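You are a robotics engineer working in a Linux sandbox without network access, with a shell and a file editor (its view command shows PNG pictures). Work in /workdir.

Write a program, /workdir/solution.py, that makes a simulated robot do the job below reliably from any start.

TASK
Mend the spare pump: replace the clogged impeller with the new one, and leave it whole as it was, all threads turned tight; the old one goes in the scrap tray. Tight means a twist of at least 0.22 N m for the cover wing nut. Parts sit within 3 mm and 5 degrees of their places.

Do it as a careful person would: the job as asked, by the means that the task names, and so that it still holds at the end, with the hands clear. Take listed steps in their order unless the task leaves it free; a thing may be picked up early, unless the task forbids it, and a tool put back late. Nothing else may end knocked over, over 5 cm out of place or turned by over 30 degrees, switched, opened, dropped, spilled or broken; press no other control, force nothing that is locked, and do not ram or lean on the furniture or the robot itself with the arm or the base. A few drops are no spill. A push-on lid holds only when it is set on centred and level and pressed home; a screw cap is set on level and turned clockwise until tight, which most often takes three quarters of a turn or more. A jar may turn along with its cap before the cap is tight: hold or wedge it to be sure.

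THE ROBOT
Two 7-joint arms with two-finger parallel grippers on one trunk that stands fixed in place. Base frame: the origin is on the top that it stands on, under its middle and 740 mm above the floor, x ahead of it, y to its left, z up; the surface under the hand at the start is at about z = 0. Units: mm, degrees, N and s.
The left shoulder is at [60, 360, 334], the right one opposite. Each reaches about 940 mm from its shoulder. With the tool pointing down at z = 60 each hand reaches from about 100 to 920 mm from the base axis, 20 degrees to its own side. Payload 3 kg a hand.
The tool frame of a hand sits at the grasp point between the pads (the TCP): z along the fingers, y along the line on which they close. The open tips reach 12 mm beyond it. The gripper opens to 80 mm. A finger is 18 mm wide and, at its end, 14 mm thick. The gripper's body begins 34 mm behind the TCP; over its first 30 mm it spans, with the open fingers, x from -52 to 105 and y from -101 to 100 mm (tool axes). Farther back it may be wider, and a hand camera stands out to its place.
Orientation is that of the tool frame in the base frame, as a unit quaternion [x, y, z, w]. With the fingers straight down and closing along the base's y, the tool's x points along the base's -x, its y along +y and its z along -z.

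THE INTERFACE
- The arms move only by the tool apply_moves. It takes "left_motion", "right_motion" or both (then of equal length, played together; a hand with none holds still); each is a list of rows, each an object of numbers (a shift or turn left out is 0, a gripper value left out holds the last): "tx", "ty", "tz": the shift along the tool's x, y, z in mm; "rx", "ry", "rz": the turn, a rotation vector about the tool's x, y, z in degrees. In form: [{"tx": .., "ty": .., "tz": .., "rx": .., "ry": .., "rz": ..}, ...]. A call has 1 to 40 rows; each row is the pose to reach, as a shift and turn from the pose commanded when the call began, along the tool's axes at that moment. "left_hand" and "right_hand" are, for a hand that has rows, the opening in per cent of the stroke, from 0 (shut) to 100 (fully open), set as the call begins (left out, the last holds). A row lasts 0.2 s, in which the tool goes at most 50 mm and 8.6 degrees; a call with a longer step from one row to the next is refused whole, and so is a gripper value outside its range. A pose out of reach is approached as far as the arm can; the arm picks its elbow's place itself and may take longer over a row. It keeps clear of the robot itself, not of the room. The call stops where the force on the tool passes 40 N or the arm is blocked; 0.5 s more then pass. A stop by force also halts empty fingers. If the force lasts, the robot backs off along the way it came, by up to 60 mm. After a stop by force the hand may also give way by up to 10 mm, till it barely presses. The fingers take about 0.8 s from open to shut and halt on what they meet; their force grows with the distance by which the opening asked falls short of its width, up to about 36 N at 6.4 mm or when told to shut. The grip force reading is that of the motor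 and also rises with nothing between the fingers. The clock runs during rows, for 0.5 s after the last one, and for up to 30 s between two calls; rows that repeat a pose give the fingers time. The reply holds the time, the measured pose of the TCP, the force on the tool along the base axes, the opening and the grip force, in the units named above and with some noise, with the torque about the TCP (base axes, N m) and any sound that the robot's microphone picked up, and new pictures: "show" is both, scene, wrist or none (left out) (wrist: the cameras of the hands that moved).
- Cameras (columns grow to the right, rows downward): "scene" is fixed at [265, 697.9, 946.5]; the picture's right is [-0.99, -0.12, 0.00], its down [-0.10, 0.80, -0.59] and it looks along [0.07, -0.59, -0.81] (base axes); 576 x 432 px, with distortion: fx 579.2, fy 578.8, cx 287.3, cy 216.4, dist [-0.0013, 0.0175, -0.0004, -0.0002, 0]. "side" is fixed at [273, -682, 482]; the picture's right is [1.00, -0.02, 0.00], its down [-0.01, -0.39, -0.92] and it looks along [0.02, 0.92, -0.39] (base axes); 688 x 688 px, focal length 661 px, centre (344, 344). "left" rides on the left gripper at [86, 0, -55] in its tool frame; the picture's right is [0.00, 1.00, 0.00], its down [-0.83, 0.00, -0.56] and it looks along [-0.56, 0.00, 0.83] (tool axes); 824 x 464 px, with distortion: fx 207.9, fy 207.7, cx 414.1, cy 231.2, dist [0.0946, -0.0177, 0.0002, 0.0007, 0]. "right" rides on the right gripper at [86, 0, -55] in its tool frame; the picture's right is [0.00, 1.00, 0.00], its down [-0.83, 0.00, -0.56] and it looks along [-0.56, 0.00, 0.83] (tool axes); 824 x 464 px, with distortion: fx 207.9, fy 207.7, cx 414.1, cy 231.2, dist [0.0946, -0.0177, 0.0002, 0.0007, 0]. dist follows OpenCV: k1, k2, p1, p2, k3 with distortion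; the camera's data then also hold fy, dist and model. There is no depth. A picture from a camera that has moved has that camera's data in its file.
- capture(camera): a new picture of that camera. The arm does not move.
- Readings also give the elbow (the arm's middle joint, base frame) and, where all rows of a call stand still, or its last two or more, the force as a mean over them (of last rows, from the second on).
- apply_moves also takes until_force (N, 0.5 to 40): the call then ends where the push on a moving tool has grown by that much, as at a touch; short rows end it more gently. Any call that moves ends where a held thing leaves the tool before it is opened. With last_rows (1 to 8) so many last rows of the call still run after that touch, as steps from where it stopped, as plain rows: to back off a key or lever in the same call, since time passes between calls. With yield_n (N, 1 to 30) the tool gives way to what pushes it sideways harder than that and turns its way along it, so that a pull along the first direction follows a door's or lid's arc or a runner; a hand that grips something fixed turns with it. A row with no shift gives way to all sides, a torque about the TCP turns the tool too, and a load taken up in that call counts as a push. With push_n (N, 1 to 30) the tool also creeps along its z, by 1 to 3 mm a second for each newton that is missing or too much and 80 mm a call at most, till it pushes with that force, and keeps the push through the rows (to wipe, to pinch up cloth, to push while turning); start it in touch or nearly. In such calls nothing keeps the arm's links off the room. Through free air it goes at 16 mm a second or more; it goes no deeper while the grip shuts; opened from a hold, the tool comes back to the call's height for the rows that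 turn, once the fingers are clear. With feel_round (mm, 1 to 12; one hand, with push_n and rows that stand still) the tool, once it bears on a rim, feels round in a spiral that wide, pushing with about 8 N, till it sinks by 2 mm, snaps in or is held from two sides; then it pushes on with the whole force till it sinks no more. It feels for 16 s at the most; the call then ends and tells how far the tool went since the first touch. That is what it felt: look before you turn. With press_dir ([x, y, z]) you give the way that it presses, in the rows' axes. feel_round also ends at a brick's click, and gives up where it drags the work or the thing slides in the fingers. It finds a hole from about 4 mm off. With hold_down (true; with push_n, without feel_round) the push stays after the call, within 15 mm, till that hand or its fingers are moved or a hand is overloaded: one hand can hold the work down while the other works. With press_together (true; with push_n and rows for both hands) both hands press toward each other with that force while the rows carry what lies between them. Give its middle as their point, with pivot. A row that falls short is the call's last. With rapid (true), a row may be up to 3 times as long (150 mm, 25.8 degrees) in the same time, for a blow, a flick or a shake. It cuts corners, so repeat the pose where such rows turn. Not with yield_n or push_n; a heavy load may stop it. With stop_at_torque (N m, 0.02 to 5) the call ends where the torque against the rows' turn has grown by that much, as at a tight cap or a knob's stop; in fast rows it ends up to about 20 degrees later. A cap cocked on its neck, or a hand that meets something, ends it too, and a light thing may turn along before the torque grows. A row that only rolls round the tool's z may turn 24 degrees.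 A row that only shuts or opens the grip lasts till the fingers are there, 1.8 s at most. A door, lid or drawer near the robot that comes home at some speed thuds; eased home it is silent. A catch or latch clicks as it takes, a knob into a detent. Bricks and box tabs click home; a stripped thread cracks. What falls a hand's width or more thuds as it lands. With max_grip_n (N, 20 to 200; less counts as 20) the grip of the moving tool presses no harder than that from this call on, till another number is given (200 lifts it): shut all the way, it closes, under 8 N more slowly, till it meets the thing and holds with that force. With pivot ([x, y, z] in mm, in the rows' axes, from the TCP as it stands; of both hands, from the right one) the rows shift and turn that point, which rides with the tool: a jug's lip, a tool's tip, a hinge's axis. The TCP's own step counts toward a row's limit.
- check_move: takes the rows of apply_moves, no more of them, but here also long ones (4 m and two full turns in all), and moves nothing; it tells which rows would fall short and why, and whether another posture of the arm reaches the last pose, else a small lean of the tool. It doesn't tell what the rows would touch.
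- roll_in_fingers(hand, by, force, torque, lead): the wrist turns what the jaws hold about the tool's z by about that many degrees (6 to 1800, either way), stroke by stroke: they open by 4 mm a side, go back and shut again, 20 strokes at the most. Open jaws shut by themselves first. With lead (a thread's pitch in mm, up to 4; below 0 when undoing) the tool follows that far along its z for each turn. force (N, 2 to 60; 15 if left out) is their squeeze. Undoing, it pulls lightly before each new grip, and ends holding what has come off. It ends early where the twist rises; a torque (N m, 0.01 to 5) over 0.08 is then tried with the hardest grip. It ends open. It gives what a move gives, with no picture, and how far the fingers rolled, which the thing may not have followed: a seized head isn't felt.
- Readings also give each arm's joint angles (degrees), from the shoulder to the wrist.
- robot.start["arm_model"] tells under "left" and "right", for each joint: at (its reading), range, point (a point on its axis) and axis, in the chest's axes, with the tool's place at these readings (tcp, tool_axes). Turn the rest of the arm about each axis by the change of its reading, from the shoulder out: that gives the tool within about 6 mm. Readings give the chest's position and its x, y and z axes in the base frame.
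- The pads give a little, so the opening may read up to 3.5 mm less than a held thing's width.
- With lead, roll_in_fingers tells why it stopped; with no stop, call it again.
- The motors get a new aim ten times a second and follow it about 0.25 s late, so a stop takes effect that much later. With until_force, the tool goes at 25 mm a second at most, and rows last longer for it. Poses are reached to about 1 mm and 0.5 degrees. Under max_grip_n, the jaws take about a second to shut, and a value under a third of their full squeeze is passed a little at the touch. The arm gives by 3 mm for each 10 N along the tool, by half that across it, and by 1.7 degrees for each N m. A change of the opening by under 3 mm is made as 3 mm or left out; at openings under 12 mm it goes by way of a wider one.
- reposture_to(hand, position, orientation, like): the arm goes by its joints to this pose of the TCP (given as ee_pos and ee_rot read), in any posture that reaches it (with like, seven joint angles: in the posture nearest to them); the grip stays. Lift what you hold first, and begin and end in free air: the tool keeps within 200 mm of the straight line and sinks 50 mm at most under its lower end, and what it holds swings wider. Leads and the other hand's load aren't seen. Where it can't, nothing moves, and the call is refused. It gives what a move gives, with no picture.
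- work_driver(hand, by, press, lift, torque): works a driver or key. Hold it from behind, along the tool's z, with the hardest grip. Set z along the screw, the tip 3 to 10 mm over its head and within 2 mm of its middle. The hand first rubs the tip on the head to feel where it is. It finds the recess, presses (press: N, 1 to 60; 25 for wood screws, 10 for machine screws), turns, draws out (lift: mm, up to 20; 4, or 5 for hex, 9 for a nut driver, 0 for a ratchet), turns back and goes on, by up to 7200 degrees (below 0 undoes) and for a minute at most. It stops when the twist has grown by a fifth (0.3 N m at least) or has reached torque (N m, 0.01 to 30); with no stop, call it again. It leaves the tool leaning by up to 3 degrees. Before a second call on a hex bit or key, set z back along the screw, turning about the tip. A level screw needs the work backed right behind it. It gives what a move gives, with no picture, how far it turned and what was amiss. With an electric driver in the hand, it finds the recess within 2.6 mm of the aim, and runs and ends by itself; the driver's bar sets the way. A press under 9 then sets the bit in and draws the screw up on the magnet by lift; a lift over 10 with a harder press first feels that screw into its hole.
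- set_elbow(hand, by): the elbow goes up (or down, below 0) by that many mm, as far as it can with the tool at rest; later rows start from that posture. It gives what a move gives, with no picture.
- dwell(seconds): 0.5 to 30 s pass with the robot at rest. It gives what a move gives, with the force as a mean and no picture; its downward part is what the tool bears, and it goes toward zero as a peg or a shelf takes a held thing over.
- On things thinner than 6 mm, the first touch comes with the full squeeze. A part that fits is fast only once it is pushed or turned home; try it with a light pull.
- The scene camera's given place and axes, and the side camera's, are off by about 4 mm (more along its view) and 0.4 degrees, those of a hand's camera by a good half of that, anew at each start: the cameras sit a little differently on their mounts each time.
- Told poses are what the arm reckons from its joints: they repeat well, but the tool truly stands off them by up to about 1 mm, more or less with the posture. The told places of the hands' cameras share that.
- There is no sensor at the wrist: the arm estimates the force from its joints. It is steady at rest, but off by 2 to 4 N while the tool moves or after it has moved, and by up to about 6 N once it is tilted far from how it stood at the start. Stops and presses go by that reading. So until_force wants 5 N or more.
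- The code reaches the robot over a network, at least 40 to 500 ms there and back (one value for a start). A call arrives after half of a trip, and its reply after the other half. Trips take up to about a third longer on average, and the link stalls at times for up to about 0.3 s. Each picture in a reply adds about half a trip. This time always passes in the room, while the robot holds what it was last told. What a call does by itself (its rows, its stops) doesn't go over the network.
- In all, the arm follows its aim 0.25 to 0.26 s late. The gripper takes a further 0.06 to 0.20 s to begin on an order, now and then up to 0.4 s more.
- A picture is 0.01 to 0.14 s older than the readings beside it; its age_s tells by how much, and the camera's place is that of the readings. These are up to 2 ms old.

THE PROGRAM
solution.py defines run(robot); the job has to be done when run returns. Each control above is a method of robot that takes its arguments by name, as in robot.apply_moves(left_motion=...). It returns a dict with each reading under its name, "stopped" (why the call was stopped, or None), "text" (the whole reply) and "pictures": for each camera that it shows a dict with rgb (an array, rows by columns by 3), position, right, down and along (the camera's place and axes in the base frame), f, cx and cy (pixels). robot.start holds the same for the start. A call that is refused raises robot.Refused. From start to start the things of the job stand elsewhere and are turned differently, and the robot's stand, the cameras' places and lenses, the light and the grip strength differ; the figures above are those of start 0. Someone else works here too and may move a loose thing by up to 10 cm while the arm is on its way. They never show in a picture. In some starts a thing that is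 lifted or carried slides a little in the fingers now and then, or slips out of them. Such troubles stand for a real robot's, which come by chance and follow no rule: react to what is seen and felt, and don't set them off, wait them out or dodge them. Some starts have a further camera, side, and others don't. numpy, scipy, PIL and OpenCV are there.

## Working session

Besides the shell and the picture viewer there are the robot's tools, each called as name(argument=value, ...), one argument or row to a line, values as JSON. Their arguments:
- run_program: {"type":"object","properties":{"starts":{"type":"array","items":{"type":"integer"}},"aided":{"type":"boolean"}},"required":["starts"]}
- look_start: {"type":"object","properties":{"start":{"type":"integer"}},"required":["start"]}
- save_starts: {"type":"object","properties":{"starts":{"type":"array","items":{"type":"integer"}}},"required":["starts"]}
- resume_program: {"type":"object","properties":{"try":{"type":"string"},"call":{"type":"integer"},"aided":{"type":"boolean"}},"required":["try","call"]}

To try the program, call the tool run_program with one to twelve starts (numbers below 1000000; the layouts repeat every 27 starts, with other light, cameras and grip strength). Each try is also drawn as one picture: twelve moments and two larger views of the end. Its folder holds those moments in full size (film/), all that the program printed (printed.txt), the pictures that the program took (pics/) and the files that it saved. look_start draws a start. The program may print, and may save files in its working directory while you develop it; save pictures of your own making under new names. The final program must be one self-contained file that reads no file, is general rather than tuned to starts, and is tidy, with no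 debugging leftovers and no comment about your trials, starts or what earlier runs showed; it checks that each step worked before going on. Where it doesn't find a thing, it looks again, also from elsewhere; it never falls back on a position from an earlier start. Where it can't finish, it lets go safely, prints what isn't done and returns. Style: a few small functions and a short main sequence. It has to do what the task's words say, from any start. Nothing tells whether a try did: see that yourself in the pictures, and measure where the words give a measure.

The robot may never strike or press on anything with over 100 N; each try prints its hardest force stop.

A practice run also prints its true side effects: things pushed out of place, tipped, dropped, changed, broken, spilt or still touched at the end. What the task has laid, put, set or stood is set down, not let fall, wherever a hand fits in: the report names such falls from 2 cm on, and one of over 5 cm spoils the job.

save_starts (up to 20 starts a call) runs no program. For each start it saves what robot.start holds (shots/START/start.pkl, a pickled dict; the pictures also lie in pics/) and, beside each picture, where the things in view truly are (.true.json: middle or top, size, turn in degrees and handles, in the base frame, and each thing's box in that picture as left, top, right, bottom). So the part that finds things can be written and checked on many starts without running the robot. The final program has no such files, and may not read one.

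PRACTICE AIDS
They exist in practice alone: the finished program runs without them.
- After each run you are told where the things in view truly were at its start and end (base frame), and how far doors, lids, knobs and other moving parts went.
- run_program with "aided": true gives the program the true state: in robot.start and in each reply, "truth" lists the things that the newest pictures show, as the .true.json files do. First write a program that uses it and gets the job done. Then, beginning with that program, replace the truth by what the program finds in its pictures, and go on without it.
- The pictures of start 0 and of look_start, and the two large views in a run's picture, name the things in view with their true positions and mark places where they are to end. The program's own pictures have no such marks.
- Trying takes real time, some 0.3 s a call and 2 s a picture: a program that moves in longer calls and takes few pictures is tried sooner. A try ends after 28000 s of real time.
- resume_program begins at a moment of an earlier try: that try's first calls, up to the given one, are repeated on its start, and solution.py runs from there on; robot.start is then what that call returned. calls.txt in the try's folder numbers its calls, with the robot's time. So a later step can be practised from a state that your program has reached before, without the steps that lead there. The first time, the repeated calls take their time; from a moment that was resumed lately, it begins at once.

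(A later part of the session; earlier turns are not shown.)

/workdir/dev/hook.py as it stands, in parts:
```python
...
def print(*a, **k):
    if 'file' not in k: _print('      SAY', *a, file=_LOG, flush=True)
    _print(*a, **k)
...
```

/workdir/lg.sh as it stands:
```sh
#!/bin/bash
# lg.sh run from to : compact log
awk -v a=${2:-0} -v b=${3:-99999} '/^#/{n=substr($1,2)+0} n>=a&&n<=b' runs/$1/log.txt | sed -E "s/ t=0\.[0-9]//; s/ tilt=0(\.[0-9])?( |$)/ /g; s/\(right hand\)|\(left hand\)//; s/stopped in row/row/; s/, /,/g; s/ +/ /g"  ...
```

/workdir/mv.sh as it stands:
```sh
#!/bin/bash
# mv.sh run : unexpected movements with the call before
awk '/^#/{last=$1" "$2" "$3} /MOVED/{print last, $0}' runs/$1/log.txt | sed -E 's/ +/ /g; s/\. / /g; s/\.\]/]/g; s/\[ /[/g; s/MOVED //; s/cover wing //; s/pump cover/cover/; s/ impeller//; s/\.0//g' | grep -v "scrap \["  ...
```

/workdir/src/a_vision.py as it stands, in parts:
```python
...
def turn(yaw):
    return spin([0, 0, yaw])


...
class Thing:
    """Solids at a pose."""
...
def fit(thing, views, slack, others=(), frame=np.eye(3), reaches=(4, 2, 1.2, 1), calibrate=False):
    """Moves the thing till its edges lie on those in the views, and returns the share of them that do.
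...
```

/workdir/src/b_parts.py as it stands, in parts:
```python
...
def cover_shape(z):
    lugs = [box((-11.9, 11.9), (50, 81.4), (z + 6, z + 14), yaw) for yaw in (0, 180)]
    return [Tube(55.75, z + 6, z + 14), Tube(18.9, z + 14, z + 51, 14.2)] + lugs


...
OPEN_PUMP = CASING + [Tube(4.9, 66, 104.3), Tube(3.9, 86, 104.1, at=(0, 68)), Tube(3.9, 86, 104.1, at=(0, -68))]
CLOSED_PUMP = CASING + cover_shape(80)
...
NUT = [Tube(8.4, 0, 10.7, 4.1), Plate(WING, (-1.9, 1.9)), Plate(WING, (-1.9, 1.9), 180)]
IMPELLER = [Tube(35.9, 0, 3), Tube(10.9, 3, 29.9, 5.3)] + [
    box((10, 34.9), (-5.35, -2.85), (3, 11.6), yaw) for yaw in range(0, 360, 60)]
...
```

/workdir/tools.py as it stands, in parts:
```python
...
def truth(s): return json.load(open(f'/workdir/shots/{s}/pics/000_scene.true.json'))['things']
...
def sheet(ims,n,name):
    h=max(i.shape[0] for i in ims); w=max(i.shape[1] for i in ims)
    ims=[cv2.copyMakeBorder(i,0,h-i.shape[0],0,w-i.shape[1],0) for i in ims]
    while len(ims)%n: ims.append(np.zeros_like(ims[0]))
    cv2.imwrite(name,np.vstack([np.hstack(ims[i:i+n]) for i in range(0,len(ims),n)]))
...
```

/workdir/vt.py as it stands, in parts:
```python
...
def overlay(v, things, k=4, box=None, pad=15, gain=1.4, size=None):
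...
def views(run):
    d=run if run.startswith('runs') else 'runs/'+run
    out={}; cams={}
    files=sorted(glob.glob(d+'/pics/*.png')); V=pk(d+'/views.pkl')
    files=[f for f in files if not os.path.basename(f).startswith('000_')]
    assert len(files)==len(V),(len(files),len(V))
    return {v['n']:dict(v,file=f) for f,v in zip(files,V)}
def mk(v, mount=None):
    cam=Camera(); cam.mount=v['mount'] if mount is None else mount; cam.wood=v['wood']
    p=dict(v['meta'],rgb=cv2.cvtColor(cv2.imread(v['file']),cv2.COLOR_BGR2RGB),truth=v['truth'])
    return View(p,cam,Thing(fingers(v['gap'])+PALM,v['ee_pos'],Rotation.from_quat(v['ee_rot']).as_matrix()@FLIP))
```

run_program(
  starts=[0,2,3,4,7,8,10,11,13,16,20,25],
  aided=true,
)

```text
start 0: the program ran to its end; ended at 906 s after 982 calls; force stops 0; side effects: none; picture: runs/023_start0/film.png
truly, at the start (base frame, mm): new impeller middle [138.0, -53.0, 15.0], turned -27.0 degrees; pump cover middle [245.0, 150.0, 106.0], turned -90.0 degrees; shaft cap middle [245.0, 150.0, 105.0], turned -90.0 degrees; cover wing nut middle [245.0, 218.0, 105.0], turned -90.0 degrees; cover wing nut middle [245.0, 82.0, 105.0], turned -90.0 degrees; scrap top [307.0, -58.0, 4.0], turned -76.0 degrees; pump leaflet middle [567.0, 267.0, 133.0], turned -73.0 degrees
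truly, at the end (base frame, mm): new impeller middle [245.0, 150.0, 81.0], turned -90.0 degrees; pump cover middle [245.0, 150.0, 106.0], turned -90.0 degrees; shaft cap middle [245.0, 150.0, 105.0], turned -90.0 degrees; cover wing nut middle [245.0, 218.0, 105.0], turned 127.0 degrees; cover wing nut middle [244.0, 82.0, 105.0], turned -30.0 degrees; clogged impeller middle [307.0, -57.0, 19.0], turned -90.0 degrees; scrap top [307.0, -58.0, 4.0], turned -76.0 degrees; spare pump body middle [258.0, 150.0, 53.0], turned -90.0 degrees; scrap tray middle [307.0, -58.0, 14.0], turned -76.0 degrees; penlight middle [190.0, -210.0, 11.0], turned 1.0 degrees; grease tub middle [30.0, -170.0, 35.0], turned -86.0 degrees; pump leaflet middle [567.0, 267.0, 133.0], turned -73.0 degrees
Trouble: the wing nut is not where it was

start 2: the program ran to its end; ended at 816 s after 971 calls; force stops 0; side effects: none; picture: runs/023_start2/film.png
truly, at the start (base frame, mm): new impeller middle [139.0, -84.0, 15.0], turned -174.0 degrees; pump cover middle [195.0, 150.0, 106.0], turned -90.0 degrees; shaft cap middle [195.0, 150.0, 105.0], turned -90.0 degrees; cover wing nut middle [195.0, 218.0, 105.0], turned -90.0 degrees; cover wing nut middle [195.0, 82.0, 105.0], turned -90.0 degrees; clogged impeller middle [195.0, 150.0, 81.0], turned -90.0 degrees; scrap top [260.0, -103.0, 4.0], turned -92.0 degrees; pump leaflet middle [522.0, 96.0, 133.0], turned -98.0 degrees; scrap tray middle [260.0, -103.0, 14.0], turned -92.0 degrees
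truly, at the end (base frame, mm): new impeller middle [194.0, 150.0, 81.0], turned -31.0 degrees; pump cover middle [194.0, 150.0, 106.0], turned -90.0 degrees; shaft cap middle [194.0, 149.0, 105.0], turned -90.0 degrees; cover wing nut middle [194.0, 217.0, 105.0], turned 116.0 degrees; cover wing nut middle [194.0, 81.0, 105.0], turned -61.0 degrees; clogged impeller middle [261.0, -101.0, 19.0], turned -44.0 degrees; scrap top [260.0, -102.0, 4.0], turned -92.0 degrees; spare pump body middle [208.0, 149.0, 53.0], turned -90.0 degrees; scrap tray middle [260.0, -102.0, 14.0], turned -92.0 degrees; pump leaflet middle [529.0, 106.0, 133.0], turned -96.0 degrees; penlight middle [140.0, -210.0, 11.0], turned 1.0 degrees; grease tub middle [-20.0, -170.0, 35.0], turned -86.0 degrees
Trouble: the new impeller is not where it was

start 3: the program ran to its end; ended at 917 s after 913 calls; force stops 0; side effects: none; picture: runs/023_start3/film.png
truly, at the start (base frame, mm): new impeller middle [223.0, -61.0, 15.0], turned -81.0 degrees; pump cover middle [295.0, 150.0, 106.0], turned -90.0 degrees; cover wing nut middle [295.0, 218.0, 105.0], turned -90.0 degrees; cover wing nut middle [295.0, 82.0, 105.0], turned -90.0 degrees; scrap top [427.0, -68.0, 4.0], turned -85.0 degrees; pump leaflet middle [648.0, 115.0, 133.0], turned -84.0 degrees; scrap tray middle [427.0, -68.0, 14.0], turned -85.0 degrees; spare pump body middle [308.0, 150.0, 53.0], turned -90.0 degrees
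truly, at the end (base frame, mm): new impeller middle [295.0, 150.0, 81.0], turned -150.0 degrees; pump cover middle [294.0, 151.0, 106.0], turned -90.0 degrees; shaft cap middle [295.0, 150.0, 105.0], turned -75.0 degrees; cover wing nut middle [295.0, 218.0, 105.0], turned 135.0 degrees; cover wing nut middle [294.0, 82.0, 105.0], turned -35.0 degrees; clogged impeller middle [428.0, -68.0, 19.0], turned -150.0 degrees; scrap top [427.0, -68.0, 4.0], turned -85.0 degrees; spare pump body middle [308.0, 150.0, 53.0], turned -90.0 degrees; scrap tray middle [427.0, -68.0, 14.0], turned -85.0 degrees; pump leaflet middle [648.0, 115.0, 133.0], turned -84.0 degrees; penlight middle [240.0, -210.0, 11.0], turned 1.0 degrees; grease tub middle [80.0, -170.0, 35.0], turned -86.0 degrees

start 4: the program ran to its end; ended at 795 s after 882 calls; force stops 0; side effects: none; picture: runs/023_start4/film.png
truly, at the start (base frame, mm): new impeller middle [218.0, 48.0, 15.0], turned -136.0 degrees; pump cover middle [245.0, 200.0, 106.0], turned -90.0 degrees; shaft cap middle [245.0, 200.0, 105.0], turned -90.0 degrees; cover wing nut middle [245.0, 268.0, 105.0], turned -90.0 degrees; cover wing nut middle [245.0, 132.0, 105.0], turned -90.0 degrees; scrap top [345.0, -30.0, 4.0], turned -90.0 degrees; pump leaflet middle [577.0, 207.0, 133.0], turned -75.0 degrees; scrap tray middle [345.0, -30.0, 14.0], turned -90.0 degrees; spare pump body middle [258.0, 200.0, 53.0], turned -90.0 degrees
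truly, at the end (base frame, mm): new impeller middle [245.0, 200.0, 81.0], turned -150.0 degrees; pump cover middle [245.0, 201.0, 106.0], turned -90.0 degrees; shaft cap middle [245.0, 200.0, 105.0], turned -90.0 degrees; cover wing nut middle [245.0, 268.0, 105.0], turned 141.0 degrees; cover wing nut middle [245.0, 132.0, 105.0], turned -40.0 degrees; clogged impeller middle [345.0, -29.0, 19.0], turned -90.0 degrees; scrap top [345.0, -30.0, 4.0], turned -90.0 degrees; spare pump body middle [259.0, 200.0, 53.0], turned -90.0 degrees; scrap tray middle [345.0, -30.0, 14.0], turned -90.0 degrees; pump leaflet middle [577.0, 207.0, 133.0], turned -75.0 degrees; penlight middle [190.0, -160.0, 11.0], turned 1.0 degrees; grease tub middle [30.0, -120.0, 35.0], turned -86.0 degrees

start 7: the program ran to its end; ended at 795 s after 1015 calls; force stops 0; side effects: none; picture: runs/023_start7/film.png
truly, at the start (base frame, mm): new impeller middle [119.0, -11.0, 15.0], turned -34.0 degrees; pump cover middle [195.0, 200.0, 106.0], turned -90.0 degrees; cover wing nut middle [195.0, 268.0, 105.0], turned -90.0 degrees; cover wing nut middle [195.0, 132.0, 105.0], turned -90.0 degrees; scrap top [272.0, 9.0, 4.0], turned -96.0 degrees; pump leaflet middle [557.0, 267.0, 133.0], turned -79.0 degrees
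truly, at the end (base frame, mm): new impeller middle [194.0, 200.0, 81.0], turned -151.0 degrees; pump cover middle [195.0, 201.0, 106.0], turned -90.0 degrees; shaft cap middle [195.0, 200.0, 105.0], turned -90.0 degrees; cover wing nut middle [195.0, 268.0, 105.0], turned -31.0 degrees; cover wing nut middle [195.0, 132.0, 105.0], turned -43.0 degrees; clogged impeller middle [273.0, 10.0, 19.0], turned -90.0 degrees; scrap top [272.0, 10.0, 4.0], turned -96.0 degrees; spare pump body middle [208.0, 200.0, 53.0], turned -90.0 degrees; scrap tray middle [272.0, 10.0, 14.0], turned -96.0 degrees; penlight middle [140.0, -160.0, 11.0], turned 1.0 degrees; grease tub middle [-20.0, -120.0, 35.0], turned -86.0 degrees; pump leaflet middle [557.0, 267.0, 133.0], turned -79.0 degrees

start 8: the program ran to its end; ended at 962 s after 874 calls; force stops 0; side effects: none; picture: runs/023_start8/film.png
truly, at the start (base frame, mm): new impeller middle [237.0, 45.0, 15.0], turned 10.0 degrees; pump cover middle [295.0, 200.0, 106.0], turned -90.0 degrees; shaft cap middle [295.0, 200.0, 105.0], turned -90.0 degrees; cover wing nut middle [295.0, 268.0, 105.0], turned -90.0 degrees; cover wing nut middle [295.0, 132.0, 105.0], turned -90.0 degrees; scrap top [403.0, -17.0, 4.0], turned -86.0 degrees; pump leaflet middle [604.0, 201.0, 133.0], turned -91.0 degrees; scrap tray middle [403.0, -17.0, 14.0], turned -86.0 degrees
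truly, at the end (base frame, mm): new impeller middle [295.0, 200.0, 81.0], turned 30.0 degrees; pump cover middle [295.0, 200.0, 106.0], turned -90.0 degrees; shaft cap middle [295.0, 200.0, 105.0], turned -90.0 degrees; cover wing nut middle [295.0, 268.0, 105.0], turned 136.0 degrees; cover wing nut middle [295.0, 132.0, 105.0], turned -52.0 degrees; clogged impeller middle [403.0, -16.0, 19.0], turned 180.0 degrees; scrap top [403.0, -17.0, 4.0], turned -86.0 degrees; spare pump body middle [308.0, 200.0, 53.0], turned -90.0 degrees; scrap tray middle [403.0, -17.0, 14.0], turned -86.0 degrees; pump leaflet middle [604.0, 201.0, 133.0], turned -91.0 degrees; penlight middle [240.0, -160.0, 11.0], turned 1.0 degrees; grease tub middle [80.0, -120.0, 35.0], turned -86.0 degrees

start 10: the program ran to its end; ended at 767 s after 979 calls; force stops 0; side effects: none; picture: runs/023_start10/film.png
truly, at the start (base frame, mm): new impeller middle [149.0, -61.0, 15.0], turned -67.0 degrees; pump cover middle [245.0, 150.0, 106.0], turned -90.0 degrees; cover wing nut middle [245.0, 218.0, 105.0], turned -90.0 degrees; cover wing nut middle [245.0, 82.0, 105.0], turned -90.0 degrees; scrap top [355.0, -106.0, 4.0], turned -118.0 degrees; scrap tray middle [355.0, -106.0, 14.0], turned -118.0 degrees; pump leaflet middle [557.0, 259.0, 133.0], turned -95.0 degrees; spare pump body middle [258.0, 150.0, 53.0], turned -90.0 degrees
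truly, at the end (base frame, mm): new impeller middle [245.0, 150.0, 81.0], turned -150.0 degrees; pump cover middle [245.0, 151.0, 106.0], turned -90.0 degrees; shaft cap middle [245.0, 150.0, 105.0], turned -90.0 degrees; cover wing nut middle [245.0, 218.0, 105.0], turned -53.0 degrees; cover wing nut middle [245.0, 82.0, 105.0], turned -49.0 degrees; clogged impeller middle [355.0, -106.0, 19.0], turned -90.0 degrees; scrap top [355.0, -106.0, 4.0], turned -118.0 degrees; spare pump body middle [258.0, 150.0, 53.0], turned -90.0 degrees; scrap tray middle [355.0, -106.0, 14.0], turned -118.0 degrees; pump leaflet middle [557.0, 259.0, 133.0], turned -95.0 degrees; penlight middle [190.0, -210.0, 11.0], turned 1.0 degrees; grease tub middle [30.0, -170.0, 35.0], turned -86.0 degrees

start 11: the program ran to its end; ended at 788 s after 971 calls; force stops 0; side effects: none; picture: runs/023_start11/film.png
truly, at the start (base frame, mm): new impeller middle [213.0, -11.0, 15.0], turned 138.0 degrees; pump cover middle [245.0, 150.0, 106.0], turned -90.0 degrees; shaft cap middle [245.0, 150.0, 105.0], turned -90.0 degrees; cover wing nut middle [245.0, 218.0, 105.0], turned -90.0 degrees; cover wing nut middle [245.0, 82.0, 105.0], turned -90.0 degrees; scrap top [393.0, -92.0, 4.0], turned -83.0 degrees; pump leaflet middle [591.0, 73.0, 133.0], turned -88.0 degrees; scrap tray middle [393.0, -92.0, 14.0], turned -83.0 degrees
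truly, at the end (base frame, mm): new impeller middle [245.0, 149.0, 81.0], turned 150.0 degrees; pump cover middle [245.0, 149.0, 106.0], turned -90.0 degrees; shaft cap middle [245.0, 150.0, 105.0], turned -90.0 degrees; cover wing nut middle [245.0, 218.0, 105.0], turned -54.0 degrees; cover wing nut middle [245.0, 82.0, 105.0], turned -42.0 degrees; clogged impeller middle [396.0, -92.0, 19.0], turned -165.0 degrees; scrap top [393.0, -92.0, 4.0], turned -83.0 degrees; spare pump body middle [258.0, 150.0, 53.0], turned -90.0 degrees; scrap tray middle [393.0, -92.0, 14.0], turned -83.0 degrees; pump leaflet middle [591.0, 73.0, 133.0], turned -88.0 degrees; penlight middle [190.0, -210.0, 11.0], turned 1.0 degrees; grease tub middle [30.0, -170.0, 35.0], turned -86.0 degrees
Trouble: the pump was not where it had been
Trouble: the pump was not where it had been

start 13: the program ran to its end; ended at 901 s after 912 calls; force stops 0; side effects: none; picture: runs/023_start13/film.png
truly, at the start (base frame, mm): new impeller middle [98.0, 98.0, 15.0], turned 10.0 degrees; pump cover middle [295.0, 200.0, 106.0], turned -90.0 degrees; shaft cap middle [295.0, 200.0, 105.0], turned -90.0 degrees; cover wing nut middle [295.0, 268.0, 105.0], turned -90.0 degrees; cover wing nut middle [295.0, 132.0, 105.0], turned -90.0 degrees; scrap top [332.0, 1.0, 4.0], turned -109.0 degrees; pump leaflet middle [609.0, 200.0, 133.0], turned -89.0 degrees; scrap tray middle [332.0, 1.0, 14.0], turned -109.0 degrees; spare pump body middle [308.0, 200.0, 53.0], turned -90.0 degrees
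truly, at the end (base frame, mm): new impeller middle [295.0, 200.0, 81.0], turned -90.0 degrees; pump cover middle [295.0, 200.0, 106.0], turned -90.0 degrees; shaft cap middle [295.0, 200.0, 105.0], turned -106.0 degrees; cover wing nut middle [295.0, 268.0, 105.0], turned 119.0 degrees; cover wing nut middle [295.0, 132.0, 105.0], turned -44.0 degrees; clogged impeller middle [332.0, 2.0, 19.0], turned -90.0 degrees; scrap top [332.0, 1.0, 4.0], turned -109.0 degrees; spare pump body middle [308.0, 200.0, 53.0], turned -90.0 degrees; scrap tray middle [332.0, 1.0, 14.0], turned -109.0 degrees; pump leaflet middle [609.0, 200.0, 133.0], turned -89.0 degrees; penlight middle [240.0, -160.0, 11.0], turned 1.0 degrees; grease tub middle [80.0, -120.0, 35.0], turned -86.0 degrees

start 16: the program ran to its end; ended at 824 s after 938 calls; force stops 0; side effects: none; picture: runs/023_start16/film.png
truly, at the start (base frame, mm): new impeller middle [99.0, -2.0, 15.0], turned -4.0 degrees; pump cover middle [295.0, 200.0, 106.0], turned -90.0 degrees; shaft cap middle [295.0, 200.0, 105.0], turned -90.0 degrees; cover wing nut middle [295.0, 268.0, 105.0], turned -90.0 degrees; cover wing nut middle [295.0, 132.0, 105.0], turned -90.0 degrees; scrap top [410.0, -9.0, 4.0], turned -41.0 degrees; pump leaflet middle [667.0, 192.0, 133.0], turned -85.0 degrees; scrap tray middle [410.0, -9.0, 14.0], turned -41.0 degrees; spare pump body middle [308.0, 200.0, 53.0], turned -90.0 degrees
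truly, at the end (base frame, mm): new impeller middle [295.0, 200.0, 81.0], turned -150.0 degrees; pump cover middle [295.0, 198.0, 106.0], turned -89.0 degrees; shaft cap middle [295.0, 199.0, 105.0], turned -90.0 degrees; cover wing nut middle [294.0, 267.0, 105.0], turned -47.0 degrees; cover wing nut middle [295.0, 132.0, 105.0], turned -43.0 degrees; clogged impeller middle [411.0, -8.0, 19.0], turned -60.0 degrees; scrap top [410.0, -9.0, 4.0], turned -41.0 degrees; spare pump body middle [308.0, 200.0, 53.0], turned -89.0 degrees; scrap tray middle [410.0, -9.0, 14.0], turned -41.0 degrees; penlight middle [240.0, -160.0, 11.0], turned 1.0 degrees; grease tub middle [80.0, -120.0, 35.0], turned -86.0 degrees; pump leaflet middle [667.0, 192.0, 133.0], turned -85.0 degrees

start 20: the program ran to its end; ended at 882 s after 934 calls; force stops 0; side effects: none; picture: runs/023_start20/film.png
truly, at the start (base frame, mm): new impeller middle [283.0, 391.0, 15.0], turned 68.0 degrees; pump cover middle [295.0, 200.0, 106.0], turned -90.0 degrees; shaft cap middle [295.0, 200.0, 105.0], turned -90.0 degrees; cover wing nut middle [295.0, 268.0, 105.0], turned -90.0 degrees; cover wing nut middle [295.0, 132.0, 105.0], turned -90.0 degrees; clogged impeller middle [295.0, 200.0, 81.0], turned -90.0 degrees; scrap top [263.0, -27.0, 4.0], turned -76.0 degrees; pump leaflet middle [588.0, 293.0, 133.0], turned -86.0 degrees; spare pump body middle [308.0, 200.0, 53.0], turned -90.0 degrees; scrap tray middle [263.0, -27.0, 14.0], turned -76.0 degrees
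truly, at the end (base frame, mm): new impeller middle [295.0, 200.0, 81.0], turned -30.0 degrees; pump cover middle [294.0, 200.0, 106.0], turned -90.0 degrees; shaft cap middle [295.0, 200.0, 105.0], turned -110.0 degrees; cover wing nut middle [294.0, 268.0, 105.0], turned 120.0 degrees; cover wing nut middle [295.0, 132.0, 105.0], turned -47.0 degrees; clogged impeller middle [259.0, -56.0, 19.0], turned -89.0 degrees; scrap top [264.0, -27.0, 4.0], turned -76.0 degrees; spare pump body middle [308.0, 200.0, 53.0], turned -90.0 degrees; scrap tray middle [264.0, -27.0, 14.0], turned -76.0 degrees; pump leaflet middle [588.0, 293.0, 133.0], turned -86.0 degrees; penlight middle [240.0, -160.0, 11.0], turned 1.0 degrees; grease tub middle [80.0, -120.0, 35.0], turned -86.0 degrees
Trouble: a part slipped out of the fingers
Trouble: the new impeller is not where it was
Trouble: the wing nut doesn't go on

start 25: the program ran to its end; ended at 1113 s after 997 calls; force stops 0; side effects: none; picture: runs/023_start25/film.png
truly, at the start (base frame, mm): new impeller middle [239.0, -28.0, 15.0], turned -1.0 degrees; pump cover middle [295.0, -200.0, 106.0], turned -90.0 degrees; shaft cap middle [295.0, -200.0, 105.0], turned -90.0 degrees; cover wing nut middle [295.0, -132.0, 105.0], turned -90.0 degrees; cover wing nut middle [295.0, -268.0, 105.0], turned -90.0 degrees; scrap top [484.0, -371.0, 4.0], turned -88.0 degrees; pump leaflet middle [670.0, -173.0, 133.0], turned -88.0 degrees; penlight middle [240.0, -560.0, 11.0], turned 1.0 degrees; scrap tray middle [484.0, -371.0, 14.0], turned -88.0 degrees
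truly, at the end (base frame, mm): new impeller middle [295.0, -200.0, 81.0], turned -31.0 degrees; pump cover middle [295.0, -200.0, 106.0], turned -90.0 degrees; cover wing nut middle [295.0, -132.0, 105.0], turned 136.0 degrees; cover wing nut middle [295.0, -268.0, 105.0], turned 131.0 degrees; clogged impeller middle [468.0, -346.0, 19.0], turned -4.0 degrees; scrap top [484.0, -371.0, 4.0], turned -88.0 degrees; spare pump body middle [309.0, -200.0, 53.0], turned -90.0 degrees; scrap tray middle [484.0, -371.0, 14.0], turned -88.0 degrees; penlight middle [240.0, -560.0, 11.0], turned 1.0 degrees; pump leaflet middle [670.0, -173.0, 133.0], turned -88.0 degrees
Trouble: the left arm can't reach [ 466. -351.  300.]
Trouble: the left arm can't reach [ 466. -351.  300.]
```

```bash
cd /workdir; for s in 0 2 3 4 7 8 10 11 13 16 20 25; do echo "== $s"; W=170 ./mv.sh 023_start$s | grep -vE ">(roll|push) nut|tighten|put_on>(go|push)" | awk '!/set_down>travel>go (new|clogged)/' | head -9; done; ./lg.sh 023_start11 | grep -B3 -A4 "pump q=.*POOR" | head -24
```

```text
== 0
#404 707 close_on>travel>go nut [399 -219 11] y-60 t0 -> [450 -141 11] y-50 t0 z[0, 23] | hand [2.3 -0.7 -168.4] y-180 -> [42.7 -82.2 -31.4] y-170
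== 2
#247 387.3 close_on>travel>go new [500 -261 15] y38 t0 -> [569 -219 15] y39 t0 z[0, 30] | hand [-1.2 -0.3 -284.9] y-52 -> [42.7 -69.1 -42.1] y-51
#248 388.2 close_on>look>look new [569 -219 15] y39 t0 -> [581 -212 15] y39 t0 z[0, 30] | hand [42.7 -69.1 -42.1] y-51 -> [50 -81 -42.4] y-51
#254 395.2 close_on>travel>go pump leaflet [522 96 133] y-98 t0 -> [529 104 133] y-96 t0 z[0, 265] | hand [356.4 -24.3 -51.6] y172 -> [-57.5 316.9 -38.4] y-96
== 3
#285 529.9 watch_pump>travel>go shaft cap [300 -99 174] y-61 t0 -> [295 150 175] y-90 t0 z[167, 183] | hand [0.5 -1.3 -4.8] y179 -> [-0.3 0.8 -5.9] y180
#385 737.5 screw_on>start_thread>put_on nut [294 82 116] y10 t0 -> [295 82 113] y13 t0 z[101, 124] | hand [0.7 0.3 -2.4] y-165 -> [0.9 -0.5 -2.3] y-161
== 4
#375 643.5 screw_on>start_thread>put_on nut [246 132 116] y-5 t0 -> [245 132 113] y-2 t0 z[101, 124] | hand [0.9 0.4 -1.8] y-180 -> [1.5 0 -1.3] y-177
== 7
#98 149.3 lay_aside>set_down>go nut [320 -119 56] y-89 t0 -> [320 -119 20] y-79 t1 z[8, 31] | hand [0.2 0.6 -2.3] y-179 -> [0.5 0.1 -1.9] y-169
#377 534.7 watch_pump>travel>go nut [196 268 179] y10 t0 -> [196 268 143] y26 t0 z[131, 154] | hand [0.8 -0.1 -1.1] y-180 -> [-0.5 -0 -1.4] y-164
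#381 543.9 screw_on>start_thread>put_on nut [195 269 116] y11 t1 -> [195 268 113] y14 t0 z[101, 124] | hand [0.8 0.2 -1.9] y-164 -> [0.4 -0.1 -1.3] y-160
== 8
== 10
== 11
#340 510.4 watch_pump>travel>go nut [360 -220 11] y-89 t0 -> [360 -220 178] y-79 t0 z[166, 189] | hand [0.1 0.4 -2.4] y-179 -> [-0.3 0 -1.9] y-170
== 13
#80 167.2 set_down>travel>go nut [295 269 178] y118 t1 -> [218 80 176] y20 t0 z[165, 188] | hand [-0.3 0.4 -2 ] y-1 -> [-1 0.6 -2.6] y-10
== 16
== 20
#132 270.5 set_down>travel>go nut [294 131 177] y-57 t0 -> [401 -178 176] y-80 t0 z[165, 188] | hand [1.7 0.6 -2.9] y180 -> [1.2 -0.5 -3.7] y-170
#133 272 set_down>travel>go nut [401 -178 176] y-80 t0 -> [407 -182 11] y-45 t0 z[0, 23] | hand [1.2 -0.5 -3.7] y-170 -> [-1.7 -5.6 -82 ] y-135
#230 414.3 scrap>set_down>push clogged [259 -54 34] y-90 t12 -> [259 -55 21] y-89 t3 z[4, 37] | hand [1.7 -0.2 -14.2] y-180 -> [0.5 -0.5 -14.2] y-179
#231 415.7 scrap>set_down>push clogged [259 -55 21] y-89 t3 -> [259 -56 19] y-89 t0 z[4, 34] | hand [0.5 -0.5 -14.2] y-179 -> [-0.5 -0.5 -14.2] y-179
#244 432.8 close_on>travel>go new [283 391 15] y68 t0 -> [244 342 15] y67 t0 z[0, 30] | hand [1.5 1.7 -163.9] y9 -> [-60.5 8.9 -43.9] y7
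#245 433.8 close_on>look>look new [244 342 15] y67 t0 -> [229 325 15] y67 t0 z[0, 30] | hand [-60.5 8.9 -43.9] y7 -> [-82.6 14 -43.6] y7
#267 463.2 watch_pump>travel>go new [228 324 165] y67 t0 -> [295 200 165] y-34 t0 z[149, 180] | hand [0.9 -0.1 -14.4] y-97 -> [0.8 0.8 -14.6] y-102
#293 505.8 watch_pump>travel>go shaft cap [400 -239 174] y-90 t0 -> [297 200 175] y-111 t0 z[167, 183] | hand [1.4 -0.5 -5.3] y180 -> [0.6 0 -5.6] y159
== 25
#159 371.1 set_down>travel>go nut [295 -268 121] y51 t0 -> [296 -268 178] y42 t1 z[166, 189] | hand [-1.2 0 -2 ] y-180 -> [-1 1.2 -1.9] y171
#160 373.8 set_down>travel>go nut [296 -268 178] y42 t1 -> [340 -19 177] y48 t0 z[166, 189] | hand [-1 1.2 -1.9] y171 -> [-1.1 0.7 -2.2] y168
#259 534.1 inspect>travel>go clogged [464 -343 286] y-1 t12 -> [443 -302 285] y-90 t0 z[270, 301] | hand [0.5 0.3 -14.5] y0 -> [-0.7 0.5 -15.4] y-0
#291 560.1 inspect>travel>go clogged [464 -341 285] y0 t12 -> [444 -301 282] y-92 t2 z[266, 298] | hand [0.2 0.6 -15.1] y0 -> [-1.2 0.9 -17.9] y-2
#320 590.6 scrap>set_down>push clogged [469 -346 34] y-3 t10 -> [468 -346 20] y-4 t1 z[4, 36] | hand [-0.8 1 -18 ] y-3 -> [-1.8 -0.1 -16.9] y-4
#367 584.4 watch_pump>travel>go p=[245.7,217.4,179.5] y=89.9 F=[-0.9,1.5,1.9] Mz=0.01 gap=28.1 
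#368 585.2 watch_pump>travel>go p=[248.0,217.3,149.7] y=89.8 F=[0.0,2.2,2.7] Mz=-0.06 gap=28.1 
#369 586.0 watch_pump>look>look p=[247.1,218.0,150.0] y=89.8 F=[0.3,2.5,2.7] Mz=-0.07 gap=28.1 
 FIT pump q=0.51 POOR n=0 at [246.2 149.7 -0. ] yaw=-0.1 err=[ 1.2 -0.3 -0. ] eyaw=-0 
#371 587.2 inspect>travel>go p=[246.5,218.1,180.0] y=89.8 F=[0.6,1.7,2.0] Mz=-0.01 gap=28.1 
#372 588.4 inspect>travel>go p=[247.0,150.2,269.8] y=90.5 F=[-0.2,2.1,0.7] Mz=-0.02 gap=28.1 
#373 589.2 inspect>look>look p=[247.4,150.3,269.9] y=90.5 F=[-0.2,2.6,1.1] Mz=0.0 gap=28.1 
 FIT pump q=0.88 n=0 at [245.9 149.5 -0. ] yaw=-0.1 err=[ 0.9 -0.5 -0. ] eyaw=-0 
--
#376 591.6 watch_pump>travel>go p=[247.4,216.7,179.5] y=90.0 F=[0.0,1.2,4.4] Mz=0.14 gap=28.1 
#377 592.5 watch_pump>travel>go p=[244.5,217.2,149.6] y=90.0 F=[-0.7,4.4,4.6] Mz=0.01 gap=28.1 
#378 593.3 watch_pump>look>look p=[244.4,217.1,149.9] y=90.0 F=[-0.8,4.4,4.3] Mz=0.02 gap=28.1 
 FIT pump q=0.36 POOR n=0 at [245.9 149.5 -0. ] yaw=-0.1 err=[ 0.9 -0.5 -0. ] eyaw=-0 
#380 594.3 inspect>travel>go p=[244.5,217.6,179.8] y=90.0 F=[-0.6,2.1,2.7] Mz=-0.07 gap=28.1 
#381 595.5 inspect>travel>go p=[246.1,149.6,269.9] y=90.0 F=[-1.3,3.7,0.5] Mz=0.04 gap=28.1 
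#382 596.3 inspect>look>look p=[246.3,149.6,270.0] y=90.0 F=[-1.2,3.5,0.8] Mz=0.06 gap=28.1 
 FIT pump q=0.89 n=0 at [246.3 149.2 -0. ] yaw=-0.1 err=[ 1.3 -0.8 -0. ] eyaw=-0 
```

```bash
cd /workdir && ./lg.sh 023_start2 249 257; ./lg.sh 023_start11 360 367; ./lg.sh 023_start11 383 388; cat > t9.py <<'E'
from vt import *
V=views('023_start11'); ims=[]
for n in (369,378,[k for k in V if k>383][0]):
    v=mk(V[n]); print(v.picture['age_s'] if 'age_s' in v.picture else None)
    pump=Thing(CLOSED_PUMP,[245.9,149.5,0]); ims.append(overlay(v,[pump],1.5,np.array([212,64,612,464])))
sheet(ims,3,'v/a.png')
E
python3 t9.py
```

```text
#249 389.7 _run_module_as_main>regroup>go p=[500.4,-262.0,180.1] y=90.4 F=[1.2,-1.5,-0.2] Mz=-0.15 gap=38.4 
#251 390.6 inspect>travel>go p=[499.6,-260.4,185.7] y=90.3 F=[0.7,-0.5,-0.1] Mz=-0.11 gap=38.4 
#252 391.4 inspect>look>look p=[499.7,-260.4,185.6] y=90.3 F=[0.8,-0.4,-0.1] Mz=-0.09 gap=38.4 
 FIT new impeller q=0.19 POOR n=0 at [ 499.9 -261.3 0. ] yaw=-119.7 err=[-81.1 -49.3 0. ] eyaw=-1 !!
 FIT new impeller q=0.87 n=7 at [ 580.2 -212.1 0. ] yaw=-119.4 err=[-0.8 -0.1 0. ] eyaw=-0 
#254 395.2 close_on>travel>go p=[579.4,-212.9,180.2] y=0.3 t=12.1 F=[0.6,-1.4,-0.1] Mz=-0.11 gap=38.4 
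 MOVED pump leaflet [522. 96. 133.] y-98 t0 -> [529. 104. 133.] y-96 t0 z[0.0,265.0] | hand [356.4 -24.3 -51.6] y172 -> [-57.5 316.9 -38.4] y-96
#255 396.6 close_on>travel>go p=[578.6,-212.9,58.9] y=0.8 t=11.9 F=[0.2,-0.8,1.7] Mz=0.01 gap=38.4 
#256 397.4 close_on>look>look p=[578.7,-213.1,59.2] y=0.8 t=11.9 F=[-0.3,-1.0,1.8] Mz=0.03 gap=38.4 
 FIT new impeller q=0.84 n=0 at [ 580.7 -212. -0. ] yaw=-118.5 err=[-0.3 -0. -0. ] eyaw=1 
#257 398.6 pick_up>close_on>go p=[579.2,-212.0,56.1] y=0.8 t=11.9 F=[-0.6,-1.8,1.0] Mz=0.1 gap=38.4 
#360 553.1 _run_module_as_main>screw_on>crank p=[239.4,238.1,122.0] y=90.2 F=[-2.6,7.2,0.1] Mz=0.03 gap=0.0 
#361 569.5 _run_module_as_main>screw_on>crank p=[273.3,218.2,119.2] y=89.8 F=[-0.1,5.9,1.5] Mz=0.03 gap=0.0 
#362 580.5 _run_module_as_main>screw_on>crank p=[218.1,208.3,118.3] y=89.9 F=[-0.4,2.3,3.3] Mz=0.04 gap=0.0 ['row 21 : TOUCH']
#363 581.3 screw_on>crank>go p=[219.0,203.5,118.1] y=89.9 F=[-0.3,3.5,2.8] Mz=-0.06 gap=0.0 
#364 582.2 screw_on>crank>go p=[219.1,202.7,146.7] y=89.8 F=[-2.4,3.3,1.4] Mz=-0.06 gap=0.0 
#366 583.0 watch_pump>travel>go p=[219.0,203.4,179.6] y=90.4 F=[0.6,1.8,0.2] Mz=-0.03 gap=0.0 
#367 584.4 watch_pump>travel>go p=[245.7,217.4,179.5] y=89.9 F=[-0.9,1.5,1.9] Mz=0.01 gap=28.1 
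#383 597.4 _run_module_as_main>regroup>go p=[246.3,149.6,270.0] y=90.0 F=[-1.2,3.5,0.9] Mz=0.07 gap=28.1 
#385 598.7 watch_pump>travel>go p=[245.8,216.5,180.0] y=90.0 F=[0.6,1.4,3.1] Mz=0.05 gap=28.1 
#386 599.5 watch_pump>travel>go p=[247.2,217.2,149.6] y=90.0 F=[-0.7,4.4,2.3] Mz=-0.03 gap=28.1 
#387 600.4 watch_pump>look>look p=[246.7,217.5,150.0] y=90.0 F=[-0.8,4.5,2.0] Mz=-0.03 gap=28.1 
 FIT pump q=0.63 n=0 at [246. 149.7 -0. ] yaw=-0.2 err=[ 1. -0.3 -0. ] eyaw=-0 
 FIT wing nut q=0.82 n=40 at [246.1 217.8 93. ] yaw=169.3 err=[ 1.1 -0.2 -1. ] eyaw=-1 
0.022
0.021
0.027
```

View /workdir/v/a.png

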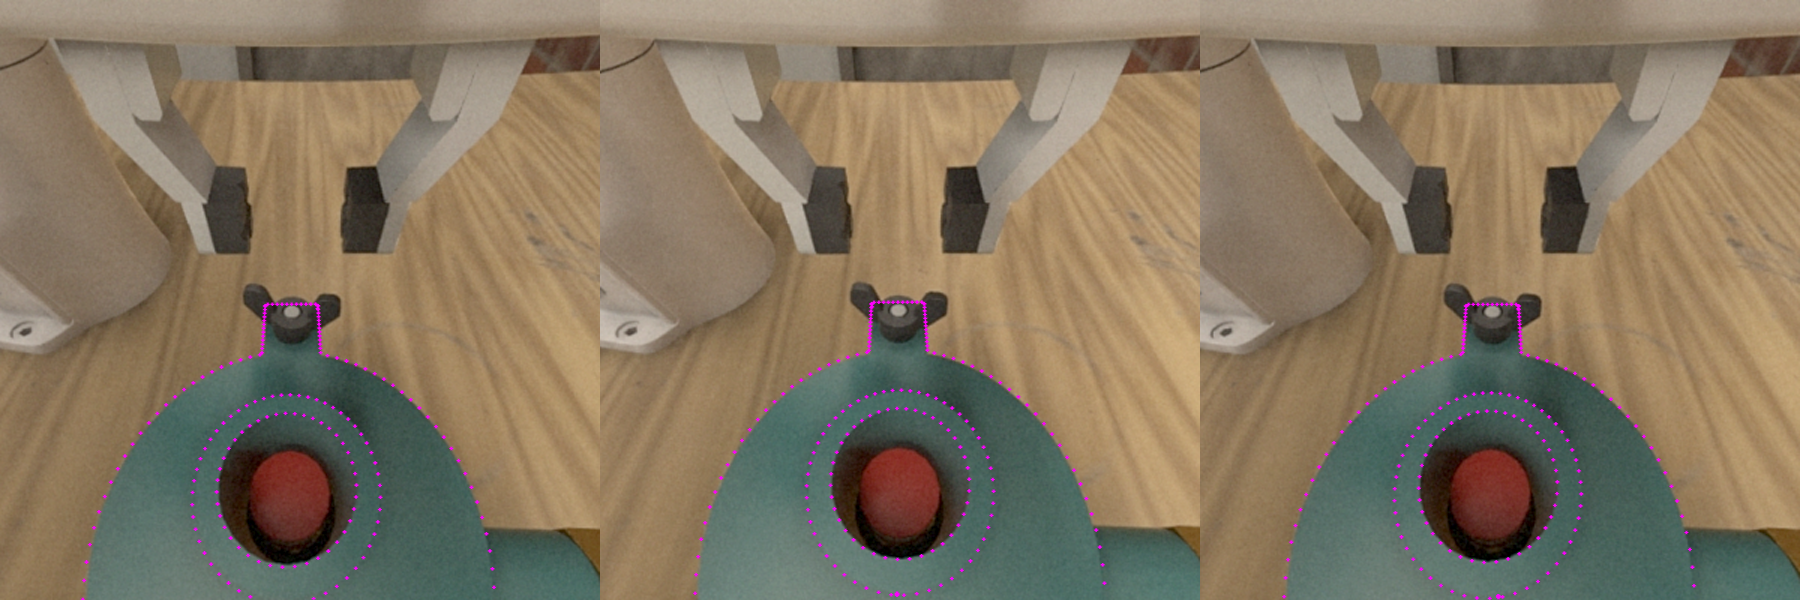

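```bash
cd /workdir && grep -h -B4 -A3 "since the first touch" runs/023_start*/log.txt | grep -v MOVED | sed -E 's/ +/ /g; s/, /,/g; s/the (right|left) tool went//' | cut -c1-210 | head -50; cat > t10.py <<'E'
from vt import *
import random
random.seed(1); rng=np.random.default_rng(0)
res=[]
for s in (0,2,3,4,7,8,10,11,13,16,20,25):
    V=views(f'023_start{s}'); c=[t for t in truth(s) if t['name']=='pump cover'][0]['centre']
    ks=[n for n,v in V.items() if 'watch_pump' in v['who']]
    for n in ks[::2]:
        v=mk(V[n]); T=V[n]['truth']
        cov=[t for t in T if t['name']=='pump cover']; closed=cov and abs(cov[0]['centre'][2]-106)<1.5 and abs(cov[0]['centre'][0]-c[0])<3
        oth=[Thing(NUT,np.r_[t['centre'][:2],t['foot_top_z'][0]],turn(t['yaw'])) for t in T if 'nut' in t['name']]
        oth+=[Thing(IMPELLER,np.r_[t['centre'][:2],t['foot_top_z'][0]],turn(t['yaw'])) for t in T if 'impeller' in t['name']]
        if cov and not closed: oth.append(Thing(cover_shape(0),np.r_[cov[0]['centre'][:2],cov[0]['foot_top_z'][0]],turn(cov[0]['yaw']+90)))
        qs=[]
        for d in (0,6,12,30,80):
            a=rng.uniform(0,360); p=Thing(CLOSED_PUMP if closed else OPEN_PUMP,np.r_[c[:2],0]+d*turn(a)[:,0])
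            q=fit(p,[v],(20,20,0,0,0,20),oth); e=np.linalg.norm(p.pos[:2]-c[:2]); res.append((q,e,d,bool(closed)))
res=np.array(res)
for cl in (0,1):
    r=res[res[:,3]==cl]; g=r[r[:,1]<2.5]; b=r[r[:,1]>=2.5]
    print(cl,len(g),np.percentile(g[:,0],[0,1,5,25,50]),len(b),np.percentile(b[:,0],[50,90,99,100]), b[np.argsort(-b[:,0])[:4],:3].tolist())
E
python3 t10.py
```

```text
 FIT wing nut q=0.90 n=0 at [244.5 80.6 130.4] yaw=-170.3 tilt=0.5 err=[-0.5 -0.4 0.4] eyaw=-0 tilt=0
#424 733.3 start_thread>put_on>go p=[246.2,81.2,121.8] y=174.7 t=0.1 F=[-1.2,-0.2,0.6] Mz=0.11 gap=15.4 
#425 735.1 start_thread>put_on>push p=[246.2,81.5,117.6] y=174.7 t=0.1 F=[-0.7,-1.4,-0.7] Mz=-0.05 gap=15.0 ['stopped in row 5 (right hand): TOUCH']
#426 740.7 screw_on>start_thread>put_on p=[246.0,81.4,115.0] y=174.3 t=0.2 F=[-1.0,-1.7,1.1] Mz=0.05 gap=15.0 [' since the first touch: [0.0,0.0,-0.1]','stopped in row 3 (right hand): it sank and bears again,or
#427 741.7 screw_on>start_thread>roll p=[246.0,81.4,115.0] y=174.3 t=0.2 F=[-1.4,-2.5,3.4] Mz=0.08 gap=15.0 
#428 743.7 screw_on>start_thread>roll p=[244.6,80.4,114.6] y=89.4 t=0.2 F=[-5.0,-1.9,4.0] Mz=-0.03 gap=15.0 
#429 745.3 screw_on>start_thread>push p=[244.6,80.4,114.6] y=89.4 t=0.2 F=[-1.8,-0.1,0.3] Mz=0.02 gap=15.0 ['stopped in row 4 (right hand): TOUCH']
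--
#345 626.0 start_thread>put_on>go p=[294.4,269.4,121.4] y=175.6 t=0.2 F=[0.6,-0.4,0.0] Mz=0.08 gap=15.1 
#346 627.4 start_thread>put_on>go p=[294.9,268.7,121.6] y=175.8 t=0.4 F=[0.4,-1.7,0.5] Mz=0.09 gap=15.1 
#347 628.6 start_thread>put_on>go p=[294.9,268.7,121.6] y=175.8 t=0.4 F=[0.7,-1.6,0.5] Mz=0.09 gap=15.1 
#348 630.5 start_thread>put_on>push p=[294.5,268.8,117.7] y=175.8 t=0.4 F=[2.1,-2.4,1.4] Mz=0.08 gap=15.1 ['stopped in row 5 (right hand): TOUCH']
#349 635.8 screw_on>start_thread>put_on p=[294.4,267.8,114.6] y=176.2 t=0.4 F=[0.7,-2.1,0.9] Mz=0.26 gap=15.1 [' since the first touch: [-0.2,-0.9,-3.1]','stopped in row 3 (right hand): it sank and bears again,
#350 636.9 screw_on>start_thread>roll p=[294.3,267.8,114.6] y=176.2 t=0.4 F=[0.6,-2.6,2.4] Mz=0.27 gap=15.1 
#351 639.0 screw_on>start_thread>roll p=[295.0,268.5,114.4] y=91.1 t=0.2 F=[-1.6,-4.4,3.7] Mz=0.14 gap=15.1 
#352 640.7 screw_on>start_thread>push p=[295.0,268.6,114.4] y=91.3 t=0.3 F=[-1.9,-4.2,1.1] Mz=0.15 gap=15.1 ['stopped in row 4 (right hand): TOUCH']
--
 FIT pump q=0.85 n=0 at [295.9 198.4 -0. ] yaw=1.2 tilt=0.0 err=[ 0.9 0.4 -0. ] eyaw=0 tilt=0
 FIT wing nut q=0.90 n=0 at [297.2 131.1 131. ] yaw=174.9 tilt=0.3 err=[1.2 0.1 0. ] eyaw=-0 tilt=0
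#402 664.2 start_thread>put_on>go p=[296.9,129.7,120.9] y=175.2 t=0.3 F=[0.0,1.2,2.2] Mz=0.23 gap=16.3 
#403 665.8 start_thread>put_on>push p=[297.5,130.2,118.3] y=175.2 t=0.3 F=[-0.1,2.1,2.6] Mz=0.22 gap=16.3 ['stopped in row 4 (right hand): TOUCH']
#404 673.0 screw_on>start_thread>put_on p=[294.9,131.3,114.1] y=175.3 t=0.3 F=[-1.3,1.2,4.0] Mz=0.23 gap=16.3 [' since the first touch: [-2.5,1.1,-3.9]','stopped in row 3 (right hand): it sank and bears again,o
#405 674.0 screw_on>start_thread>roll p=[294.9,131.3,114.1] y=175.3 t=0.3 F=[-1.9,0.3,5.7] Mz=0.25 gap=16.3 
#406 675.9 screw_on>start_thread>roll p=[295.8,132.0,114.0] y=89.9 t=0.4 F=[-1.0,-0.5,3.4] Mz=0.18 gap=16.3 
#407 677.4 screw_on>start_thread>push p=[295.8,132.0,114.0] y=89.8 t=0.3 F=[-2.6,0.5,1.3] Mz=0.15 gap=16.3 ['stopped in row 4 (right hand): TOUCH']
--
 FIT pump q=0.90 n=0 at [193.9 150.2 0. ] yaw=0.0 tilt=0.0 err=[-0.1 0.2 0. ] eyaw=0 tilt=0
 FIT wing nut q=0.93 n=0 at [193. 218.5 130.9] yaw=175.1 tilt=0.1 err=[-1. -0.5 -0.1] eyaw=0 tilt=0
#373 559.1 start_thread>put_on>go p=[194.1,218.9,121.6] y=174.7 t=0.1 F=[1.1,-0.3,1.3] Mz=-0.11 gap=16.1 
#374 560.7 start_thread>put_on>push p=[194.3,218.8,117.2] y=174.7 t=0.0 F=[1.7,-1.7,-0.4] Mz=-0.22 gap=16.1 ['stopped in row 5 (right hand): TOUCH']
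#375 572.8 screw_on>start_thread>put_on p=[193.1,217.6,114.2] y=174.8 t=0.2 F=[0.8,-1.1,0.9] Mz=-0.2 gap=16.1 [' since the first touch: [-1.4,-0.7,-0.1]','stopped in row 3 (right hand): it sank and bears again,
#376 573.6 screw_on>start_thread>roll p=[193.2,217.8,114.2] y=174.8 t=0.3 F=[0.8,-1.1,2.9] Mz=-0.19 gap=16.1 
#377 575.4 screw_on>start_thread>roll p=[193.6,217.6,114.0] y=89.7 t=0.4 F=[0.3,2.4,1.5] Mz=-0.17 gap=16.1 
#378 576.7 screw_on>start_thread>push p=[193.6,217.6,114.0] y=89.7 t=0.4 F=[2.1,1.8,-0.4] Mz=-0.15 gap=16.1 ['stopped in row 3 (right hand): TOUCH']
--
 FIT wing nut q=0.95 n=0 at [192.2 81.8 132. ] yaw=174.9 tilt=0.2 err=[-0.8 -0.2 -0. ] eyaw=-0 tilt=0
#421 662.3 start_thread>put_on>go p=[194.8,82.1,120.5] y=174.8 t=0.2 F=[1.2,-0.9,1.0] Mz=0.01 gap=15.9 
#422 663.3 start_thread>put_on>go p=[194.7,82.3,121.7] y=174.8 t=0.2 F=[1.5,-0.9,1.0] Mz=-0.05 gap=15.9 
#423 664.9 start_thread>put_on>push p=[194.6,81.6,116.7] y=174.8 t=0.2 F=[0.2,-4.4,-0.7] Mz=-0.13 gap=15.9 ['stopped in row 5 (right hand): TOUCH']
#424 671.2 screw_on>start_thread>put_on p=[194.8,81.4,114.9] y=175.1 t=0.5 F=[0.2,-1.2,0.9] Mz=-0.05 gap=15.9 [' since the first touch: [0.3,-0.3,0.1]','stopped in row 3 (right hand): it sank and bears again,or
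#425 672.0 screw_on>start_thread>roll p=[194.8,81.5,114.8] y=175.1 t=0.5 F=[0.2,-2.2,4.1] Mz=-0.05 gap=15.9 
#426 673.9 screw_on>start_thread>roll p=[194.4,81.2,114.5] y=90.0 t=0.5 F=[0.0,2.3,2.5] Mz=-0.04 gap=15.9 
#427 675.0 screw_on>start_thread>push p=[194.4,81.2,114.6] y=89.8 t=0.4 F=[0.9,-0.5,0.3] Mz=-0.02 gap=15.9 ['stopped in row 3 (right hand): TOUCH']
--
#346 590.4 start_thread>put_on>go p=[293.9,268.3,120.1] y=174.6 t=1.7 F=[-0.6,0.4,-0.2] Mz=-0.04 gap=16.1 
#347 591.7 start_thread>put_on>go p=[293.3,267.6,120.0] y=174.6 t=1.7 F=[-0.1,0.5,-0.5] Mz=-0.16 gap=16.1 
#348 593.4 start_thread>put_on>push p=[294.3,268.3,114.8] y=174.6 t=1.7 F=[0.7,-0.2,0.9] Mz=0.06 gap=16.1 ['stopped in row 4 (right hand): TOUCH']
#349 598.8 screw_on>start_thread>put_on p=[294.3,268.2,114.7] y=175.2 t=1.7 F=[0.2,0.8,0.8] Mz=0.02 gap=16.1 [' since the first touch: [0.0,0.0,-0.1]','stopped in row 3 (right hand): it sank and bears again,or 
 SAY Trouble: the wing nut doesn't go on
#350 601.5 _run_module_as_main>regroup>push p=[294.6,268.1,139.7] y=175.2 t=1.7 F=[-0.6,0.8,-1.7] Mz=-0.18 gap=16.1 
0 39 [0.17 0.17 0.24 0.82 0.87] 151 [0.23 0.33 0.4  0.43] [[0.42564117908477783, 2.898250747515065, 6.0], [0.4249259829521179, 6.117055886412752, 6.0], [0.374042809009552, 5.432429343255938, 6.0], [0.3715919852256775, 6.186667659077933, 6.0]]
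1 136 [0.12 0.16 0.32 0.76 0.82] 449 [0.22 0.34 0.42 0.49] [[0.4883642792701721, 3.6228080645302083, 6.0], [0.4874856173992157, 5.035588525876626, 6.0], [0.4506407380104065, 2.8219830476091334, 6.0], [0.43030300736427307, 3.6045940421224287, 6.0]]
```

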